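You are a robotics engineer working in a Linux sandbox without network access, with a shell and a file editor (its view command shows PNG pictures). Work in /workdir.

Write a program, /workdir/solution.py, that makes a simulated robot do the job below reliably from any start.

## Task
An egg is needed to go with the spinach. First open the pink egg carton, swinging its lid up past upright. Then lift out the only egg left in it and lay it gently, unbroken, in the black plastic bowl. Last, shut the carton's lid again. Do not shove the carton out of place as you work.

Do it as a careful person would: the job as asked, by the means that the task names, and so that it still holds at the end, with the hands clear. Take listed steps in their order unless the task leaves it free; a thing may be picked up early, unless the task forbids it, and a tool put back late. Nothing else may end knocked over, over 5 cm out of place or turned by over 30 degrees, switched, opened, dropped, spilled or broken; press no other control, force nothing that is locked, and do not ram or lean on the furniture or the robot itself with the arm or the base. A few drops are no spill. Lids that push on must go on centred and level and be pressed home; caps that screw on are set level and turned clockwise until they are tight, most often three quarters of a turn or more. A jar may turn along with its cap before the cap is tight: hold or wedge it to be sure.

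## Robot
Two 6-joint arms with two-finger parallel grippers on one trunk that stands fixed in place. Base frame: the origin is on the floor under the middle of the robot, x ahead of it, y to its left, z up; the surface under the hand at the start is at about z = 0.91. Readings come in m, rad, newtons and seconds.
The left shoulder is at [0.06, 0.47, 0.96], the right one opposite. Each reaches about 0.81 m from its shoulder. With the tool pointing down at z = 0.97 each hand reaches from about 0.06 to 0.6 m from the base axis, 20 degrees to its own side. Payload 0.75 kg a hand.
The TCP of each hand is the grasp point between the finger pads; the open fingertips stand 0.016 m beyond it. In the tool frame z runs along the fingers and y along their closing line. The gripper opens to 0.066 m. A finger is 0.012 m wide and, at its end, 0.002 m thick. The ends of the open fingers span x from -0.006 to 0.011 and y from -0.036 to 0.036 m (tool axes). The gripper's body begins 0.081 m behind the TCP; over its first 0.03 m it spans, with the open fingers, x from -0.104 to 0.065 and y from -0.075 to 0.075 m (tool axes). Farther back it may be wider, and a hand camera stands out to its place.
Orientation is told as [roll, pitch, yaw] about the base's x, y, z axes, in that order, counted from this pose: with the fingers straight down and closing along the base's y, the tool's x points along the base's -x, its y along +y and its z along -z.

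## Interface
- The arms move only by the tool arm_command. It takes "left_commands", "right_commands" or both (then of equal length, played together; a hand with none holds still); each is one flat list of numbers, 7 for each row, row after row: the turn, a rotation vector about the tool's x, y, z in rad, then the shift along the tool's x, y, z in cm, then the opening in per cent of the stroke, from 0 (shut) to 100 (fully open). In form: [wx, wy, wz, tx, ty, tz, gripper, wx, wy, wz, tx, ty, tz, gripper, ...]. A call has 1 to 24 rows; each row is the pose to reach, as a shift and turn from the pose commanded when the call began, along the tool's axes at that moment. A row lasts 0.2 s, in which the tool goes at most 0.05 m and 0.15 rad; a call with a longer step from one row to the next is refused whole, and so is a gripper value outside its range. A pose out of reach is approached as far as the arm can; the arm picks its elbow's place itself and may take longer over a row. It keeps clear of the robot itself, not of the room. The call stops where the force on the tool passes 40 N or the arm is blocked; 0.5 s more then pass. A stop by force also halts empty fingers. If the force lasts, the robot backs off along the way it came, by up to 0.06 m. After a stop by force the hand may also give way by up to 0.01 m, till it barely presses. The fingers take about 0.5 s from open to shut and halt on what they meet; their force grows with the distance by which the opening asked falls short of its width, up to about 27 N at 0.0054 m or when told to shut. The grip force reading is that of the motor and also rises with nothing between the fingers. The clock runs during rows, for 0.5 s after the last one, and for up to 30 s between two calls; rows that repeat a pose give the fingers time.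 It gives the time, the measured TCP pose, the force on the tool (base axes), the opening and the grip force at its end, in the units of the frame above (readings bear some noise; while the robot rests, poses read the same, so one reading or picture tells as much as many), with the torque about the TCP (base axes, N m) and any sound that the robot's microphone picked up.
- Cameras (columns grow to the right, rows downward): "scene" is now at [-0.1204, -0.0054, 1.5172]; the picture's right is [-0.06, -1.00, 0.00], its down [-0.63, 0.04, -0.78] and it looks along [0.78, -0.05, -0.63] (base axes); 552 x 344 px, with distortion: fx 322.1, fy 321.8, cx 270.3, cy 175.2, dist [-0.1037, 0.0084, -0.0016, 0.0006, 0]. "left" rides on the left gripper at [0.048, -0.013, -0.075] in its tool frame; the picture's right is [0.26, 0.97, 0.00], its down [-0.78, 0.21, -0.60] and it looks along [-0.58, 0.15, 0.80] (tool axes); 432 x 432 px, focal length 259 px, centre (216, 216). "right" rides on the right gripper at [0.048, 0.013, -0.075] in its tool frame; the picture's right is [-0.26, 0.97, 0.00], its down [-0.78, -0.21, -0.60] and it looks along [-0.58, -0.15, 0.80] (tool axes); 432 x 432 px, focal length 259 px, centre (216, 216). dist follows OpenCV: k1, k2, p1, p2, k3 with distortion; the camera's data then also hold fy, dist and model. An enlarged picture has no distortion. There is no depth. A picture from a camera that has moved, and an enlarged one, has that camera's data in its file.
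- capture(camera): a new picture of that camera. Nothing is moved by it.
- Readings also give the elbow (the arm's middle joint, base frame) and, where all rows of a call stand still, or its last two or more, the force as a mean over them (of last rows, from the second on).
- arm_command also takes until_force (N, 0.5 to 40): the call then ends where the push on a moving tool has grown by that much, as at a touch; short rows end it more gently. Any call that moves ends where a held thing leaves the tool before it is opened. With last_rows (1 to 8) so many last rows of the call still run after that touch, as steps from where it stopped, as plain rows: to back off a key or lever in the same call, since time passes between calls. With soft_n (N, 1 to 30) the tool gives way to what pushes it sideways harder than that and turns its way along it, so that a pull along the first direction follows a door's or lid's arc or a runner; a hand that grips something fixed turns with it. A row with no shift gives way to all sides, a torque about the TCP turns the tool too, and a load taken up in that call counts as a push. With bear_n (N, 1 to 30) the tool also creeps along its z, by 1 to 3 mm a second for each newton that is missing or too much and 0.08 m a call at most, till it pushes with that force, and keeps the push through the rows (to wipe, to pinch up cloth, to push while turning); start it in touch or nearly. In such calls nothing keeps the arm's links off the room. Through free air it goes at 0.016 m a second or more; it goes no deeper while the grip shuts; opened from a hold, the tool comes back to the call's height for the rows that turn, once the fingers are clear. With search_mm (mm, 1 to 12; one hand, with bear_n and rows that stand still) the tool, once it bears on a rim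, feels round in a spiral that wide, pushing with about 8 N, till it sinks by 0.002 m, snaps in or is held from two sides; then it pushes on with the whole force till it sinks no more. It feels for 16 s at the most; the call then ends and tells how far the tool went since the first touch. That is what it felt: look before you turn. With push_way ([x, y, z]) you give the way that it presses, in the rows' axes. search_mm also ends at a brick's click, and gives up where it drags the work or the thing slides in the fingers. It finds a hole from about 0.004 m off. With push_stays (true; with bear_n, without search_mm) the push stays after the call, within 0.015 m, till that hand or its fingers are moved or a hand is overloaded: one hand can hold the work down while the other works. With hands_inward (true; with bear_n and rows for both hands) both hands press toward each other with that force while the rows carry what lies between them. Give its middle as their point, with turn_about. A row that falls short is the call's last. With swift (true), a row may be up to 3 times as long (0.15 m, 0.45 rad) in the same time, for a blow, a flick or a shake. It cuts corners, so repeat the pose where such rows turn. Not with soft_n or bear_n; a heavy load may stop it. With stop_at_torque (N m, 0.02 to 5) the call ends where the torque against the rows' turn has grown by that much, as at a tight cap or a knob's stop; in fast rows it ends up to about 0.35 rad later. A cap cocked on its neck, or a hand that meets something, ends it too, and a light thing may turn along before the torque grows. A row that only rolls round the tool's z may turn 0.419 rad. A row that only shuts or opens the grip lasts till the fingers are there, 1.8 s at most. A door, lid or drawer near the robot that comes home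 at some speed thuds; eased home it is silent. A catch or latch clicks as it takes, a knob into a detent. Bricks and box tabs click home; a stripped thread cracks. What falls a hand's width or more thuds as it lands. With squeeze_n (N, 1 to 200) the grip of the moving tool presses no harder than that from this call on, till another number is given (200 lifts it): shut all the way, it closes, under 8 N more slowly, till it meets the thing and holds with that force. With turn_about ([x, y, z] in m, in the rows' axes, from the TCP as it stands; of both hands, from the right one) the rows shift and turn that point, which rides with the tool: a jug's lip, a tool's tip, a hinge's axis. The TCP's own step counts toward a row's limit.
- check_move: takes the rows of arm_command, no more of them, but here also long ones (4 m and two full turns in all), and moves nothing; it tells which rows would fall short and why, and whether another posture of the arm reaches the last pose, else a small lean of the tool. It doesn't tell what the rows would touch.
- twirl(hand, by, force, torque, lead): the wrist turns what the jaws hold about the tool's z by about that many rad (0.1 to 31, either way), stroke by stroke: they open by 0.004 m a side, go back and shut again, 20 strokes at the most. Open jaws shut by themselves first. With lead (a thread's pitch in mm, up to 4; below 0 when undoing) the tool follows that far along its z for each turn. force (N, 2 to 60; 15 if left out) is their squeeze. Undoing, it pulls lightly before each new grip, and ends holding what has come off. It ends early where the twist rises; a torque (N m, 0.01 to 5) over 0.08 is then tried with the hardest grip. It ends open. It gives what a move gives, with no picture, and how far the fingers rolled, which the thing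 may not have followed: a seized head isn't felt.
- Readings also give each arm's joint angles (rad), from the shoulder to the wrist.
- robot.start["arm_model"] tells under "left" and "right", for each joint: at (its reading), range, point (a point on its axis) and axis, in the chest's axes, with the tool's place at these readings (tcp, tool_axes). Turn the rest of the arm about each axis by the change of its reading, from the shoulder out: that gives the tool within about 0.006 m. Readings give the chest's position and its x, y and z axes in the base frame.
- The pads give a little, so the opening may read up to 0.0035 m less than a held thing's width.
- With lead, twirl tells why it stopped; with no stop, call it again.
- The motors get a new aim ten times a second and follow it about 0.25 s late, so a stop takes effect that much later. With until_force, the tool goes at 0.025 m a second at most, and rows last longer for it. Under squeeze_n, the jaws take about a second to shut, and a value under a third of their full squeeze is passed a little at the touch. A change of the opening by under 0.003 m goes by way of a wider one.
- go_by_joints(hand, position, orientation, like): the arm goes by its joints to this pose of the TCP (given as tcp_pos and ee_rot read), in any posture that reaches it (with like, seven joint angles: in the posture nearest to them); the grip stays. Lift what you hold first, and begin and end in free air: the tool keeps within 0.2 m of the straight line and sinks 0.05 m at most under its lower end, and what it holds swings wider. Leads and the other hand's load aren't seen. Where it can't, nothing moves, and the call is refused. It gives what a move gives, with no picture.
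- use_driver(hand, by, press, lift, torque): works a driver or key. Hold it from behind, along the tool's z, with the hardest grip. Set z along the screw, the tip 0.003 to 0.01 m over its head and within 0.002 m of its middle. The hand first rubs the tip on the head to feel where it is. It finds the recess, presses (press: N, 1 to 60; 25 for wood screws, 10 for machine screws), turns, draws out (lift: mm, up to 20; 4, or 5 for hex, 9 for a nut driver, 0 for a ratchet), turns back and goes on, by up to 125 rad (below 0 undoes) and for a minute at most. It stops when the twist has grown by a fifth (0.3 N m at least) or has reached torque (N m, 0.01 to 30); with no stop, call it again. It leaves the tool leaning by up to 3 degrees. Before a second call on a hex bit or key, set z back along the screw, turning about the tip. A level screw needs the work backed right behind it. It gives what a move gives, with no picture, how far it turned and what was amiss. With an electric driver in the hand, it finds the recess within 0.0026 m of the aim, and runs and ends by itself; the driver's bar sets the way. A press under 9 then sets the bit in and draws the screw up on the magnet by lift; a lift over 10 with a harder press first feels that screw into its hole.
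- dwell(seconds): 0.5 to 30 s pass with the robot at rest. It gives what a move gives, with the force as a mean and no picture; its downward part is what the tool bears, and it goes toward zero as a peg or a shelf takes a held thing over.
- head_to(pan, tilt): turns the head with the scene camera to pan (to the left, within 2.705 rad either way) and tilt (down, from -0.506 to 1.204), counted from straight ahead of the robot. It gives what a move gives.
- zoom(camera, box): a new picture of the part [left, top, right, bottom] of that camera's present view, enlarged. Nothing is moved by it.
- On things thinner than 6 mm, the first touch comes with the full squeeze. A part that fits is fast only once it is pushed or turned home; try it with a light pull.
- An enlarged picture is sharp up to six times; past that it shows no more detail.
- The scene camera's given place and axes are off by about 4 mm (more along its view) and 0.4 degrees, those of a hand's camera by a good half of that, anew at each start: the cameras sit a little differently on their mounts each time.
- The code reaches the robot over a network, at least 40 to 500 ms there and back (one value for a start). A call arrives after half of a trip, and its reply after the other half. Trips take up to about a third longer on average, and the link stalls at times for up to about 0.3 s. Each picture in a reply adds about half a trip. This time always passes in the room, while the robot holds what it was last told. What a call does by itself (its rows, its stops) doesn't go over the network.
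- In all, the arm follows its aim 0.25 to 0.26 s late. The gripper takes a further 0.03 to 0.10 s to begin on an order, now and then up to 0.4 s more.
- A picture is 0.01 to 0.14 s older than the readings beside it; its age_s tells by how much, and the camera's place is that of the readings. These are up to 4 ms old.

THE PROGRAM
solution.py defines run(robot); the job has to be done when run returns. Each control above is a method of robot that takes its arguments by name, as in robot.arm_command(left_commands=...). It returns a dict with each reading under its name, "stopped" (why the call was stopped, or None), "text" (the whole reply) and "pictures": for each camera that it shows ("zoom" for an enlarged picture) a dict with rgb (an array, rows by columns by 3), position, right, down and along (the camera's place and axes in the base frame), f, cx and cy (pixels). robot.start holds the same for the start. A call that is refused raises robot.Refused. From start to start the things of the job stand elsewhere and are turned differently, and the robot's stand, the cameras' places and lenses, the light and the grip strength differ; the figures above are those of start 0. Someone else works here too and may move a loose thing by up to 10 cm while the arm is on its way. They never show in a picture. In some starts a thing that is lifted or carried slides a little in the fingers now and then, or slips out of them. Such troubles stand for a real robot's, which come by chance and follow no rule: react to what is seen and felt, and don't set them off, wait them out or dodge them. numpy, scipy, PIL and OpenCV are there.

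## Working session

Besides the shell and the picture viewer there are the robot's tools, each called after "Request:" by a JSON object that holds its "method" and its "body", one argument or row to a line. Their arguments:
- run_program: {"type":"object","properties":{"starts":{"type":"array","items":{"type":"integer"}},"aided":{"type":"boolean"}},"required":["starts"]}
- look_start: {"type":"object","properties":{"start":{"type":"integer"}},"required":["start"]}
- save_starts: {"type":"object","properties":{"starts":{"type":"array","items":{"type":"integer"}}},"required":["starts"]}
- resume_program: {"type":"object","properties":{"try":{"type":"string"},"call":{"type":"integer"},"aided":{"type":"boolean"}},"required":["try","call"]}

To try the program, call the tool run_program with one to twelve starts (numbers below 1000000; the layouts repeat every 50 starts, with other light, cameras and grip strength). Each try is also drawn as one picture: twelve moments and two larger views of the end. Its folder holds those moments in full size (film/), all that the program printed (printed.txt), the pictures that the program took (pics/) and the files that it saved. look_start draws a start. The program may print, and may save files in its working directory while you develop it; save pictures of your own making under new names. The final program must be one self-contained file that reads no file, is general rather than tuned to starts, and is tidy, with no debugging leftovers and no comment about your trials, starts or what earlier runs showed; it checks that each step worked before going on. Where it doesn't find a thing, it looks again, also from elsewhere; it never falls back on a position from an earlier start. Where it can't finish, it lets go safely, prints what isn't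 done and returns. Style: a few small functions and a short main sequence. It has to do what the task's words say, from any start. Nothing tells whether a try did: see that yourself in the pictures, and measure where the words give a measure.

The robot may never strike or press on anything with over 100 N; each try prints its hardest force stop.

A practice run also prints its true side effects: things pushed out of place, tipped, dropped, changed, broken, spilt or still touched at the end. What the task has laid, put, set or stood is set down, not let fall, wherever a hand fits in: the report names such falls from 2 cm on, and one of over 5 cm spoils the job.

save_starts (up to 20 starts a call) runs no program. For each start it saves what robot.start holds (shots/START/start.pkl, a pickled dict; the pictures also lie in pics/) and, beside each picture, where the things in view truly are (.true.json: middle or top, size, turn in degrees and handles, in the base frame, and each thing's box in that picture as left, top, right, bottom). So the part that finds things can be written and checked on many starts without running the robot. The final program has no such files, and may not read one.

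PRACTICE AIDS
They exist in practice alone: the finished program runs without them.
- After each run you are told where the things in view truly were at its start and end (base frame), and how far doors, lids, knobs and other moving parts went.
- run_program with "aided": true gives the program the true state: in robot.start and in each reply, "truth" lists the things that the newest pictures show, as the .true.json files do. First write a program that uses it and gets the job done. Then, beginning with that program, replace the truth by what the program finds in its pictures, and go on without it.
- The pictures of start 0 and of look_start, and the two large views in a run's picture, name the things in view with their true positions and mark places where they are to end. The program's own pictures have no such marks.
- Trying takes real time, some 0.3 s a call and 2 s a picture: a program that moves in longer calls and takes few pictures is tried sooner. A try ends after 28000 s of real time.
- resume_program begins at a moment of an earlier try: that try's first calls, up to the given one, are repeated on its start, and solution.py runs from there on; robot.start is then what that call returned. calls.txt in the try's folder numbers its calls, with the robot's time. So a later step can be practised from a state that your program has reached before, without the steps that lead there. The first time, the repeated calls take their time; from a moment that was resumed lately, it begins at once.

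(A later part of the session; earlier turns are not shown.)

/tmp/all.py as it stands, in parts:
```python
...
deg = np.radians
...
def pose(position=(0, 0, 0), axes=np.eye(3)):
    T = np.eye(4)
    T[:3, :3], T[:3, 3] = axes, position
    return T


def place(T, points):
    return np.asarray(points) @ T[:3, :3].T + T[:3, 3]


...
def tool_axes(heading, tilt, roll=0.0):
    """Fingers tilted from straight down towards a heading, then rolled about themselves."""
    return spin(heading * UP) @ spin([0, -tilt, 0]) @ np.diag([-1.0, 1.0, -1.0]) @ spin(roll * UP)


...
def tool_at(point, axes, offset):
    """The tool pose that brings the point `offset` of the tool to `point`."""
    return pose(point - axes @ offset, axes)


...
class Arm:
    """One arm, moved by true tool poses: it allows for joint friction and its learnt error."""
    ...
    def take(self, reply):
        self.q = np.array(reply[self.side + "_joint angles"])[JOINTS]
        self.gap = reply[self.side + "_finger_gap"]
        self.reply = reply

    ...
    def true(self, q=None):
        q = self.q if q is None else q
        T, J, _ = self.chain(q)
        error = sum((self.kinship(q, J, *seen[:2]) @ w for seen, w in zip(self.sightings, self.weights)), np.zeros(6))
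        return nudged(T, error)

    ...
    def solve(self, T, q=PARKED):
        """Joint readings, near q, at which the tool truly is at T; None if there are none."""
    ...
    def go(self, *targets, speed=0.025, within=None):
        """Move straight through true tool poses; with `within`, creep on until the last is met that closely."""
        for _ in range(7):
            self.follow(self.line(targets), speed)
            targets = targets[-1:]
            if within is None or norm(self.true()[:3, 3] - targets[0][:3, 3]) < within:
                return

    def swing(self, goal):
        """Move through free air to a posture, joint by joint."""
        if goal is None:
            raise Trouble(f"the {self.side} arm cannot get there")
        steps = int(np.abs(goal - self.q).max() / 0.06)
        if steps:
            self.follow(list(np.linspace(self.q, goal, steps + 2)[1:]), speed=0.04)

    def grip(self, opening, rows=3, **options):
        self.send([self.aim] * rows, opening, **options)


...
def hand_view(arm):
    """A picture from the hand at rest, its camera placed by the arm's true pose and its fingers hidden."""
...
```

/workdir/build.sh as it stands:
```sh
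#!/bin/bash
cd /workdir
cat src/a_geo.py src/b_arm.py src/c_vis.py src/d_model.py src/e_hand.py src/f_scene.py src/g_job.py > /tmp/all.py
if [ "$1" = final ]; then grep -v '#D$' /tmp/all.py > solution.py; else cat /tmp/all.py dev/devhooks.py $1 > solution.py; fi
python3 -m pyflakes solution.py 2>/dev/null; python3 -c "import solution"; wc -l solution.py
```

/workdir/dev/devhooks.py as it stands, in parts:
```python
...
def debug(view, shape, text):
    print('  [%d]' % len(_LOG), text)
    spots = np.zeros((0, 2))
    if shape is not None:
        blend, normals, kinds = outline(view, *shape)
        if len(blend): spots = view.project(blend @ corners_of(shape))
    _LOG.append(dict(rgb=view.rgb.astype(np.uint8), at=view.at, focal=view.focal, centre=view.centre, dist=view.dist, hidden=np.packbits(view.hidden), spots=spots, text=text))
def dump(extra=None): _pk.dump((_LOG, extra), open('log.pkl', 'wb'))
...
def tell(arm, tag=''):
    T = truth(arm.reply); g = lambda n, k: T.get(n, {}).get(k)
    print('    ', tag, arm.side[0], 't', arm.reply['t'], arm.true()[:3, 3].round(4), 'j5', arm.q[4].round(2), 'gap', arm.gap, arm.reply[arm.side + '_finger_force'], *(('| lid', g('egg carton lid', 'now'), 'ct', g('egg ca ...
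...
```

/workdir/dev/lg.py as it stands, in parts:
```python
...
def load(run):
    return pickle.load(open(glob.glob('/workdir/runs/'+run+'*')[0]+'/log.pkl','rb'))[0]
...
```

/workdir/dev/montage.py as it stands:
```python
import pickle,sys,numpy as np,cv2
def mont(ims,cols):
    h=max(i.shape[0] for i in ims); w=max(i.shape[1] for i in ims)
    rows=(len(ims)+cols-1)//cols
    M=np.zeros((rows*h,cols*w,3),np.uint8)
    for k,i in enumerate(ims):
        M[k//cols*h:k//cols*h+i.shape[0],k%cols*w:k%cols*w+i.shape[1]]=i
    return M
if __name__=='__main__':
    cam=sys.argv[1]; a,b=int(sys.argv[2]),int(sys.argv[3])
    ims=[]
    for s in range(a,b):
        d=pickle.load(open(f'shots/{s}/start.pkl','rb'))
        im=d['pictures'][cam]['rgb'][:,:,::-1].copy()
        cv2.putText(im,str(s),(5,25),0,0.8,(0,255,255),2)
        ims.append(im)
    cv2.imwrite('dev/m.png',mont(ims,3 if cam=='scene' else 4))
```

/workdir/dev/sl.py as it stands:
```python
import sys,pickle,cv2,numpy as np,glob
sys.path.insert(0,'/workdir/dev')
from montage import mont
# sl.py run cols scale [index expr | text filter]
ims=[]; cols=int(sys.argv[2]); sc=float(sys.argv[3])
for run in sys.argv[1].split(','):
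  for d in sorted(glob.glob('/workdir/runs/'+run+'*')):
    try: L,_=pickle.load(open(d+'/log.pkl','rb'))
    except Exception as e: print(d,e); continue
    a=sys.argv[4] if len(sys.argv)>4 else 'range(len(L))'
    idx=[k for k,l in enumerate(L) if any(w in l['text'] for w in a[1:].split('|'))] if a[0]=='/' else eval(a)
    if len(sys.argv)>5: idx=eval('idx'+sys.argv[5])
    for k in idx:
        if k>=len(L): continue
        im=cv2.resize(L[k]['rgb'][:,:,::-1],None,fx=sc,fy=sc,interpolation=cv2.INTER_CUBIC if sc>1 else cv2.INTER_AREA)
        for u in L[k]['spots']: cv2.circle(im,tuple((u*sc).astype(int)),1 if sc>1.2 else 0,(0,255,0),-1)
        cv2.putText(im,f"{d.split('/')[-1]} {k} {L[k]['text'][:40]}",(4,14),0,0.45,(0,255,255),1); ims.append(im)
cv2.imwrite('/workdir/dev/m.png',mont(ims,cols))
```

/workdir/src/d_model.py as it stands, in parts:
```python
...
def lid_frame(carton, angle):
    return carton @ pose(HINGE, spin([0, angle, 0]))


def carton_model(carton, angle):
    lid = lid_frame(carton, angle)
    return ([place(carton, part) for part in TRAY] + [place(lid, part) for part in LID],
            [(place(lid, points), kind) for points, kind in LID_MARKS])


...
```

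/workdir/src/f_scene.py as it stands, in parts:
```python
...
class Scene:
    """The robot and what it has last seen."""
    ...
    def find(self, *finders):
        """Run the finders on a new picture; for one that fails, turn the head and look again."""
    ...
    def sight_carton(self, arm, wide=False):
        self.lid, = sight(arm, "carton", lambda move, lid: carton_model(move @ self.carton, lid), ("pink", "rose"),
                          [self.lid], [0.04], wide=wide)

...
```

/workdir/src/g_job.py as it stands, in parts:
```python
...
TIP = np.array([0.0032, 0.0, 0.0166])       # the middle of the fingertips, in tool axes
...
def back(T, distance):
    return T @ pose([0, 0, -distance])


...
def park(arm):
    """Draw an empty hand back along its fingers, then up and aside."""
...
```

```bash
cd /workdir && cut -c1-200 runs/011_start1/printed.txt | head -70; python3 dev/sl.py 011 5 0.8 "range(5,30)"
```

```text
  [0] find carton sh 0.94 [ 0.4976 -0.1685] [0.3 6.5] -0.0038
  [1] find bowl sh [0.92, 0.37, 0.41, 0.3] [0.3533 0.14  ]
== open_lid
      r t 3.8 [ 0.3004 -0.4709  1.1685] j5 1.89 gap 0.0661 0.1 | lid 6.8 ct [0.5, -0.17, 0.93] -90.0 egg None None 
   plan open the lid right 0.25 0
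  [2] carton right sh 0.92 r [-0.3 -1.3 -2.2] t [-0.7 -1.3  0.6] ex [5.9] sd [1.6 1.2 1.7]
  [3] carton right sh 0.89 r [ 0.3 -1.  -0. ] t [ 4.  -0.5  2.2] ex [6.5] sd [1.  0.8 2.2]
  [4] carton right sh 0.78 r [ 0.2 -0.3  0.3] t [ 1.6  0.9 -0.7] ex [6.6] sd [0.5 0.4 1.1]
     inserted r t 36.8 [ 0.4513 -0.2558  0.9912] j5 0.72 gap 0.0661 0.1 | lid 6.8 ct [0.5, -0.17, 0.93] -90.0 egg [0.476, -0.146, 0.945] 1 
     opened r t 44.8 [ 0.6033 -0.2518  1.0431] j5 0.47 gap 0.0661 0.0 | lid 113.6 ct [0.5, -0.17, 0.93] -90.0 egg [0.476, -0.146, 0.945] 2 
  [5] find carton sh 0.91 [ 0.4984 -0.1686] [  0.6 115. ] -0.0002
  [6] find bowl sh [0.86, 0.38, 0.33, 0.41] [0.354  0.1404]
  [7] find egg sh 1.10 [ 0.4736 -0.1441  0.9418] [0. 0. 1.]
== pick_egg
      r t 53.5 [ 0.2978 -0.4756  1.1713] j5 1.9 gap 0.0661 0.0 | lid 113.7 ct None None egg [0.476, -0.146, 0.945] 2 
   plan pick up the egg right 0.38 0
  [8] carton right sh 1.00 r [-0.4  1.3 -0.1] t [0.3 1.6 1.4] ex [114.9] sd [1.1 1.6 1. ]
  [9] egg right sh 1.00 r [ 0.4 -0.1 -0.7] t [-0.2 -0.   0.3] ex [0.4 0.3] sd [4.2 3.8 3. ]
  [10] egg right sh 1.00 r [ 1.5 -0.1 -1.9] t [-1.2 -0.3  0.3] ex [ 1.3 -0. ] sd [2.7 2.2 1.5]
     narrowed r t 78.6 [ 0.4713 -0.1435  0.9749] j5 1.27 gap 0.047 0.0 | lid 113.7 ct [0.5, -0.17, 0.93] -90.0 egg [0.476, -0.146, 0.945] 2 
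      tip-egg [-0.4 -0.2  1.4]
     at egg r t 82.1 [ 0.4728 -0.1444  0.9601] j5 1.24 gap 0.047 0.0 | lid 113.7 ct [0.5, -0.17, 0.93] -90.0 egg [0.476, -0.146, 0.945] 2 
     gripped r t 84.8 [ 0.4726 -0.1445  0.9598] j5 1.24 gap 0.0405 6.8 | lid 114.1 ct [0.501, -0.17, 0.93] -90.0 egg [0.476, -0.147, 0.945] 3 
     carried r t 87.8 [ 0.4722 -0.1433  1.0106] j5 1.42 gap 0.0405 7.8 | lid 114.2 ct [0.501, -0.171, 0.93] -90.0 egg [0.476, -0.145, 0.996] 3 
== hand_over
      r t 87.8 [ 0.4722 -0.1433  1.0106] j5 1.42 gap 0.0405 7.8 | lid 114.2 ct [0.501, -0.171, 0.93] -90.0 egg [0.476, -0.145, 0.996] 3 
   plan hand the egg over right 0.51 0
     carried r t 92.5 [ 0.391  -0.0172  1.0121] j5 0.76 gap 0.0405 7.4 | lid 114.2 ct [0.501, -0.171, 0.93] -90.0 egg [0.39, -0.005, 1.004] 59 
  [11] egg left sh 0.92 r [-2.9 -3.8  0.6] t [-0.9 -0.9  5. ] ex [-2.  -6.2] sd [3.9 2.8 3.7]
  [12] egg left sh 0.89 r [-0.2 -2.3 -0.3] t [-1.1  2.2  1.5] ex [-0.1 -1. ] sd [2.6 1.9 2.3]
     at egg l t 126.6 [3.8940e-01 4.0000e-04 1.0093e+00] j5 0.78 gap 0.0659 0.0 | lid 114.2 ct [0.501, -0.171, 0.93] -90.0 egg [0.389, -0.005, 0.997] 59 
     gripped l t 130.3 [ 3.8920e-01 -2.0000e-04  1.0107e+00] j5 0.78 gap 0.0412 7.0 | lid 114.2 ct [0.501, -0.171, 0.93] -90.0 egg [0.389, -0.005, 0.998] 59 
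     carried l t 139.6 [ 3.8900e-01 -4.0000e-04  1.0152e+00] j5 0.78 gap 0.0412 7.1 | lid 114.2 ct [0.501, -0.171, 0.93] -90.0 egg [0.39, -0.005, 1.001] 59 
== lay_egg
      r t 138.5 [ 0.3003 -0.4723  1.1726] j5 1.9 gap 0.0658 0.1 | lid 114.2 ct [0.501, -0.171, 0.93] -90.0 egg [0.39, -0.005, 1.0] 59 
   plan lay the egg in the bowl left 0.82 0
     carried l t 144.9 [0.3592 0.1379 1.0192] j5 1.34 gap 0.0412 7.4 | lid 114.2 ct [0.501, -0.171, 0.93] -90.0 egg [0.356, 0.138, 1.005] 111 
  [13] bowl left sh 0.95 r [-0.8  2.1 10.3] t [-5.   2.9 -8.4] ex [] sd [1.7 1.1 0.3]
     carried l t 148.5 [0.3587 0.1398 0.9869] j5 1.22 gap 0.0412 7.0 | lid 114.2 ct [0.501, -0.171, 0.93] -90.0 egg [0.36, 0.138, 0.98] 109 
  [14] bowl left sh 0.90 r [-1.3 -1.   3.4] t [ 4.1  1.4 -2.6] ex [] sd [5.7 3.2 2.5]
     carried l t 152.2 [0.3564 0.1392 0.9496] j5 1.12 gap 0.0412 7.5 | lid 114.2 ct [0.501, -0.171, 0.93] -90.0 egg [0.357, 0.138, 0.942] 110 
     carried l t 159.2 [0.3579 0.1371 0.944 ] j5 1.09 gap 0.0404 7.4 | lid 114.2 ct [0.501, -0.171, 0.93] -90.0 egg [0.358, 0.136, 0.939] 106 
     released l t 160.7 [0.3583 0.1367 0.9446] j5 1.09 gap 0.0525 0.1 | lid 114.2 ct [0.501, -0.171, 0.93] -90.0 egg [0.359, 0.143, 0.934] 94 
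  [15] find carton sh 0.90 [ 0.4985 -0.1696] [  0.3 115.8] -0.0001
  [16] find bowl sh [0.84, 0.29, 0.31, 0.33] [0.3544 0.1404]
  [17] find egg sh 0.68 [0.3484 0.1477 0.9374] [ 0.62 -0.78  0.  ]
== shut_lid
      r t 138.5 [ 0.3003 -0.4723  1.1726] j5 1.9 gap 0.0658 0.1 | lid 114.2 ct [0.501, -0.171, 0.93] -90.0 egg [0.39, -0.005, 1.0] 59 
   plan shut the lid right 0.27 0
  [18] carton right sh 0.95 r [-0.   1.6  0.3] t [-0.7 -1.3 -1.9] ex [115.8] sd [5.4 2.3 1.4]
     lid low r t 191.7 [ 0.4488 -0.2762  1.0087] j5 0.55 gap 0.0658 0.0 | lid 112.6 ct [0.428, -0.122, 0.93] -119.0 egg [0.359, 0.144, 0.934] 91 
  [19] carton right sh 0.11 r [ 4.  -5.6 -6.4] t [  7.9 -11.2  11.4] ex [10.5] sd [4.9 5.5 3.9]
Traceback (most recent call last):
  File "solution.py", line 923, in run
    try: main(robot)
         ~~~~^^^^^^^
  File "solution.py", line 919, in main
    if step: step(scene)
             ~~~~^^^^^^^
  File "solution.py", line 906, in shut_lid
    scene.sight_carton(arm, wide=True)
    ~~~~~~~~~~~~~~~~~~^^^^^^^^^^^^^^^^
  File "solution.py", line 601, in sight_carton
    self.lid, = sight(arm, "carton", lambda move, lid: carton_model(move @ self.carton, lid), ("pink", "rose"),
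                ~~~~~^^^^^^^^^^^^^^^^^^^^^^^^^^^^^^^^^^^^^^^^^^^^^^^^^^^^^^^^^^^^^^^^^^^^^^^^^^^^^^^^^^^^^^^^^^
```

View /workdir/dev/m.png

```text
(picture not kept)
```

```bash
cd /workdir && cat >> dev/devhooks.py <<'E'
def save(scene, name):
    strip = lambda o, *skip: {k: v for k, v in vars(o).items() if k not in ('robot', 'reply') + skip}
    _pk.dump((strip(scene, 'arms', 'holder', 'head'), [strip(a) for a in scene.arms], scene.holder and scene.holder.side, max(a.reply['t'] for a in scene.arms)), open(name + '.pkl', 'wb'))
    print('saved', name, max(a.reply['t'] for a in scene.arms))
def restore(robot, path):
    d, arms, holder, _ = _pk.load(open(path, 'rb'))
    scene = Scene.__new__(Scene); vars(scene).update(d, robot=robot, arms=[], holder=None)
    for a in arms:
        arm = Arm.__new__(Arm); vars(arm).update(a, robot=robot); arm.take(robot.dwell(seconds=.5)); scene.arms.append(arm)
        if arm.side == holder: scene.holder = arm
    return scene
E
cat > dev/e8.py <<'E'
def main(robot):
    scene = Scene(robot)
    for step, finders in ((open_lid, (find_carton, find_bowl)), (pick_egg, (find_carton, find_bowl, find_egg)), (hand_over, ()), (lay_egg, ()), (None, (find_carton,))):
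        if finders:
            for arm in scene.arms: park(arm)
            save(scene, step.__name__ if step else 'shut')
            scene.find(*finders)
        if step: step(scene)
    trial(scene)
def trial(scene):
    arm = scene.arms[1]
    def on(a, draft, h=.014, r=.1, y=0):
        return tool_at(place(lid_frame(scene.carton, a), [-r, y, h]), scene.carton[:3, :3] @ tool_axes(0, np.pi - a - deg(draft), deg(-90)), TIP)
    arm.swing(arm.solve(back(on(scene.lid, 8), .16))); scene.sight_carton(arm, wide=True)
    arm.go(back(on(scene.lid, 8), .08)); scene.sight_carton(arm)
    for draft in (16, 8, 0, -8):
        arm.go(on(scene.lid, draft), speed=.01, within=.002); p = place(np.linalg.inv(lid_frame(scene.carton, scene.lid)) @ arm.true(), TIP)
        arm.grip(0, rows=7, squeeze_n=6); tell(arm, f'draft {draft} {p.round(4)} -> {place(np.linalg.inv(lid_frame(scene.carton, scene.lid)) @ arm.true(), TIP).round(4)}')
        if draft == 8: debug(hand_view(arm), carton_model(scene.carton, scene.lid), 'pinch')
        arm.grip(50)
    arm.go(on(scene.lid, 4), speed=.01, within=.002); arm.grip(0, rows=7, squeeze_n=8)
    for a in np.arange(scene.lid, deg(69), -deg(6)):
        arm.go(on(a, 4), speed=.005); tell(arm, round(a * 57.3))
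    debug(hand_view(arm), carton_model(scene.carton, a), 'pinch')
    arm.grip(60); tell(arm)
    arm.go(arm.true() @ pose([0, 0, -.04]), speed=.01); tell(arm)
E
./build.sh dev/e8.py
```

```text
978 solution.py
```

Request:
{"method": "run_program", "body": {
  "starts": [1],
  "aided": true
}}

```text
start 1: the program ran to its end; ended at 254 s after 142 calls; force stops 0; side effects: none; picture: runs/012_start1/film.png
truly, at the start (base frame, m): egg carton lid middle [0.503, -0.17, 0.979], turned to 6.8 degrees (shut 0.0, open 165.0); black plastic bowl middle [0.358, 0.136, 0.939], turned 107.0 degrees; egg carton middle [0.5, -0.17, 0.93], turned -90.0 degrees; spinach leaf middle [0.646, 0.322, 0.918], turned -69.0 degrees
truly, at the end (base frame, m): egg carton lid middle [0.546, -0.171, 1.006], turned to 53.6 degrees (shut 0.0, open 165.0); egg middle [0.358, 0.144, 0.934], turned -147.0 degrees; black plastic bowl middle [0.358, 0.136, 0.939], turned 107.0 degrees; egg carton middle [0.506, -0.171, 0.93], turned -89.0 degrees; spinach leaf middle [0.667, -0.458, 0.973], turned 107.0 degrees; spinach leaf middle [0.668, -0.465, 0.975], turned 104.0 degrees; spinach leaf middle [0.643, -0.479, 0.977], turned -42.0 degrees; seasoning jar flip lid middle [0.83, -0.27, 1.04], turned to -0.0 degrees (shut 0.0, open 150.0); seasoning jar middle [0.83, -0.27, 0.973], turned -90.0 degrees; spinach leaf middle [0.707, -0.453, 0.973], turned 84.0 degrees; spinach leaf middle [0.639, -0.49, 0.971], turned -47.0 degrees; spinach leaf middle [0.697, -0.456, 0.964], turned -108.0 degrees; spinach leaf middle [0.714, -0.456, 0.979], turned 80.0 degrees; spinach leaf middle [0.622, -0.517, 0.979], turned 10.0 degrees; spinach leaf middle [0.732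, -0.452, 0.967], turned 108.0 degrees; crumpled clear bag middle [0.837, -0.028, 0.951]
truly, parts that move: egg carton lid turns from 0 (shut) to 165 (open) degrees: 6.8 at the start, 6.8 to 114.5 on the way, 53.6 at the end; seasoning jar flip lid turns from 0 (shut) to 150 (open) degrees: -0 at the start, -0 to -0 on the way, -0 at the end
d shut 164.0
  [15] find carton sh 0.92 [ 0.4989 -0.1692] [  0.7 115.5] -0.0002
  [16] carton right sh 1.00 r [-0.1  1.   0.1] t [ 1.1 -0.5  1.5] ex [114.7] sd [8.4 8.6 6.3]
  [17] carton right sh 0.64 r [-0.4  1.  -1.2] t [-5.7 -4.5  5.5] ex [114.5] sd [4.5 3.2 1.3]
     draft 16 [-0.0982 -0.0002  0.014 ] -> [-0.0994 -0.0019  0.013 ] r t 193.1 [ 0.5924 -0.1668  1.0458] j5 0.81 gap 0.0016 6.5 | lid 114.4 ct [0.499, -0.171, 0.93] -90.0 egg [0.358, 0.144, 0.934] 91 
     draft 8 [-0.1003 -0.0005  0.0137] -> [-0.1018  0.0015  0.0144] r t 204.3 [ 0.5931 -0.1634  1.0455] j5 0.68 gap 0.0013 20.7 | lid 89.8 ct [0.512, -0.171, 0.94] -90.0 egg [0.358, 0.144, 0.934] 91 
  [18] pinch
     draft 0 [-0.1015 -0.0003  0.0152] -> [-0.1048  0.0014  0.0132] r t 214.7 [ 0.5922 -0.1636  1.0466] j5 0.63 gap 0.0018 4.9 | lid 83.4 ct [0.516, -0.172, 0.939] -89.0 egg [0.358, 0.144, 0.934] 91 
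     draft -8 [-1.002e-01 -1.000e-04  1.510e-02] -> [-0.1024 -0.0002  0.0145] r t 223.3 [ 0.5917 -0.165   1.0419] j5 0.66 gap 0.0015 8.0 | lid 63.4 ct [0.527, -0.171, 0.944] -90.0 egg [0.358, 0.144, 0.934] 91 
     115 r t 237.2 [ 0.5911 -0.1641  1.0468] j5 0.64 gap 0.0011 19.8 | lid 87.1 ct [0.508, -0.17, 0.94] -88.0 egg [0.358, 0.144, 0.934] 91 
     109 r t 239.1 [ 0.5813 -0.1643  1.0334] j5 0.64 gap 0.0011 19.6 | lid 61.1 ct [0.506, -0.171, 0.948] -89.0 egg [0.358, 0.144, 0.934] 91 
     103 r t 240.8 [ 0.571  -0.1644  1.0397] j5 0.68 gap 0.0017 8.6 | lid 61.3 ct [0.504, -0.171, 0.946] -89.0 egg [0.358, 0.144, 0.934] 91 
     97 r t 242.5 [ 0.5611 -0.1653  1.043 ] j5 0.75 gap 0.0017 8.6 | lid 61.5 ct [0.503, -0.172, 0.943] -89.0 egg [0.358, 0.144, 0.934] 91 
     91 r t 244.2 [ 0.5505 -0.1656  1.0459] j5 0.85 gap 0.0017 8.0 | lid 62.1 ct [0.504, -0.173, 0.94] -89.0 egg [0.358, 0.144, 0.934] 91 
     85 r t 246.5 [ 0.5388 -0.1656  1.0482] j5 0.96 gap 0.0016 8.6 | lid 64.3 ct [0.504, -0.172, 0.935] -89.0 egg [0.358, 0.144, 0.934] 91 
     79 r t 248.0 [ 0.5286 -0.1656  1.0466] j5 1.09 gap 0.0017 9.0 | lid 60.8 ct [0.505, -0.172, 0.934] -89.0 egg [0.358, 0.144, 0.934] 91 
     73 r t 249.5 [ 0.5181 -0.1659  1.0457] j5 1.23 gap 0.0017 8.8 | lid 60.7 ct [0.506, -0.171, 0.93] -89.0 egg [0.358, 0.144, 0.934] 91 
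  [19] pinch
      r t 252.4 [ 0.5173 -0.1649  1.0443] j5 1.23 gap 0.0392 0.1 | lid 60.7 ct [0.506, -0.171, 0.93] -89.0 egg [0.358, 0.144, 0.934] 91 
      r t 254.3 [ 0.4793 -0.166   1.0251] j5 1.32 gap 0.0392 0.0 | lid 53.6 ct [0.506, -0.171, 0.93] -89.0 egg [0.358, 0.144, 0.934] 91
```

```bash
cd /workdir && cut -c1-220 runs/012_start1/printed.txt | tail -26; python3 dev/sl.py 012 4 1 "range(len(L)-4,len(L))"; tail -70 runs/012_start1/calls.txt | cut -c1-80 | head -30
```

```text
  [13] bowl left sh 0.96 r [-1.1  1.8 10.9] t [-6.9  4.2 -9.1] ex [] sd [1.4 1.  0.3]
     carried l t 149.2 [0.3574 0.1397 0.989 ] j5 1.24 gap 0.0409 6.6 | lid 113.4 ct [0.501, -0.171, 0.93] -90.0 egg [0.36, 0.136, 0.98] 110 
  [14] bowl left sh 1.00 r [-1.4 -0.9  4.3] t [ 5.1  2.6 -4.3] ex [] sd [5.7 3.2 2.4]
     carried l t 152.7 [0.3553 0.1387 0.9505] j5 1.14 gap 0.0409 7.1 | lid 113.4 ct [0.501, -0.171, 0.93] -90.0 egg [0.358, 0.135, 0.942] 110 
     carried l t 154.0 [0.3564 0.1384 0.9442] j5 1.1 gap 0.0409 7.2 | lid 113.4 ct [0.501, -0.171, 0.93] -90.0 egg [0.358, 0.135, 0.936] 110 
     released l t 156.4 [0.356  0.1389 0.9435] j5 1.1 gap 0.0529 0.2 | lid 113.4 ct [0.501, -0.171, 0.93] -90.0 egg [0.358, 0.144, 0.934] 91 
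saved shut 164.0
  [15] find carton sh 0.92 [ 0.4989 -0.1692] [  0.7 115.5] -0.0002
  [16] carton right sh 1.00 r [-0.1  1.   0.1] t [ 1.1 -0.5  1.5] ex [114.7] sd [8.4 8.6 6.3]
  [17] carton right sh 0.64 r [-0.4  1.  -1.2] t [-5.7 -4.5  5.5] ex [114.5] sd [4.5 3.2 1.3]
     draft 16 [-0.0982 -0.0002  0.014 ] -> [-0.0994 -0.0019  0.013 ] r t 193.1 [ 0.5924 -0.1668  1.0458] j5 0.81 gap 0.0016 6.5 | lid 114.4 ct [0.499, -0.171, 0.93] -90.0 egg [0.358, 0.144, 0.934] 91 
     draft 8 [-0.1003 -0.0005  0.0137] -> [-0.1018  0.0015  0.0144] r t 204.3 [ 0.5931 -0.1634  1.0455] j5 0.68 gap 0.0013 20.7 | lid 89.8 ct [0.512, -0.171, 0.94] -90.0 egg [0.358, 0.144, 0.934] 91 
  [18] pinch
     draft 0 [-0.1015 -0.0003  0.0152] -> [-0.1048  0.0014  0.0132] r t 214.7 [ 0.5922 -0.1636  1.0466] j5 0.63 gap 0.0018 4.9 | lid 83.4 ct [0.516, -0.172, 0.939] -89.0 egg [0.358, 0.144, 0.934] 91 
     draft -8 [-1.002e-01 -1.000e-04  1.510e-02] -> [-0.1024 -0.0002  0.0145] r t 223.3 [ 0.5917 -0.165   1.0419] j5 0.66 gap 0.0015 8.0 | lid 63.4 ct [0.527, -0.171, 0.944] -90.0 egg [0.358, 0.144, 0.934] 91 
     115 r t 237.2 [ 0.5911 -0.1641  1.0468] j5 0.64 gap 0.0011 19.8 | lid 87.1 ct [0.508, -0.17, 0.94] -88.0 egg [0.358, 0.144, 0.934] 91 
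     109 r t 239.1 [ 0.5813 -0.1643  1.0334] j5 0.64 gap 0.0011 19.6 | lid 61.1 ct [0.506, -0.171, 0.948] -89.0 egg [0.358, 0.144, 0.934] 91 
     103 r t 240.8 [ 0.571  -0.1644  1.0397] j5 0.68 gap 0.0017 8.6 | lid 61.3 ct [0.504, -0.171, 0.946] -89.0 egg [0.358, 0.144, 0.934] 91 
     97 r t 242.5 [ 0.5611 -0.1653  1.043 ] j5 0.75 gap 0.0017 8.6 | lid 61.5 ct [0.503, -0.172, 0.943] -89.0 egg [0.358, 0.144, 0.934] 91 
     91 r t 244.2 [ 0.5505 -0.1656  1.0459] j5 0.85 gap 0.0017 8.0 | lid 62.1 ct [0.504, -0.173, 0.94] -89.0 egg [0.358, 0.144, 0.934] 91 
     85 r t 246.5 [ 0.5388 -0.1656  1.0482] j5 0.96 gap 0.0016 8.6 | lid 64.3 ct [0.504, -0.172, 0.935] -89.0 egg [0.358, 0.144, 0.934] 91 
     79 r t 248.0 [ 0.5286 -0.1656  1.0466] j5 1.09 gap 0.0017 9.0 | lid 60.8 ct [0.505, -0.172, 0.934] -89.0 egg [0.358, 0.144, 0.934] 91 
     73 r t 249.5 [ 0.5181 -0.1659  1.0457] j5 1.23 gap 0.0017 8.8 | lid 60.7 ct [0.506, -0.171, 0.93] -89.0 egg [0.358, 0.144, 0.934] 91 
  [19] pinch
      r t 252.4 [ 0.5173 -0.1649  1.0443] j5 1.23 gap 0.0392 0.1 | lid 60.7 ct [0.506, -0.171, 0.93] -89.0 egg [0.358, 0.144, 0.934] 91 
      r t 254.3 [ 0.4793 -0.166   1.0251] j5 1.32 gap 0.0392 0.0 | lid 53.6 ct [0.506, -0.171, 0.93] -89.0 egg [0.358, 0.144, 0.934] 91 
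73 126.8 s arm_command
74 130.7 s arm_command
75 132.2 s arm_command
76 134.1 s arm_command
77 139.1 s arm_command
78 140.1 s arm_command
79 145.5 s arm_command
80 146.7 s dwell
81 146.9 s capture
82 149.2 s arm_command
83 150.4 s dwell
84 150.6 s capture
85 152.7 s arm_command
86 154.0 s arm_command
87 156.4 s arm_command
88 157.8 s arm_command
89 160.3 s arm_command
90 164.0 s arm_command
91 164.2 s capture
92 164.5 s zoom
93 170.2 s arm_command
94 172.1 s arm_command
95 173.3 s dwell
96 173.5 s capture
97 175.9 s arm_command
98 177.0 s dwell
99 177.2 s capture
100 180.5 s arm_command
101 181.6 s arm_command
102 182.7 s arm_command
```

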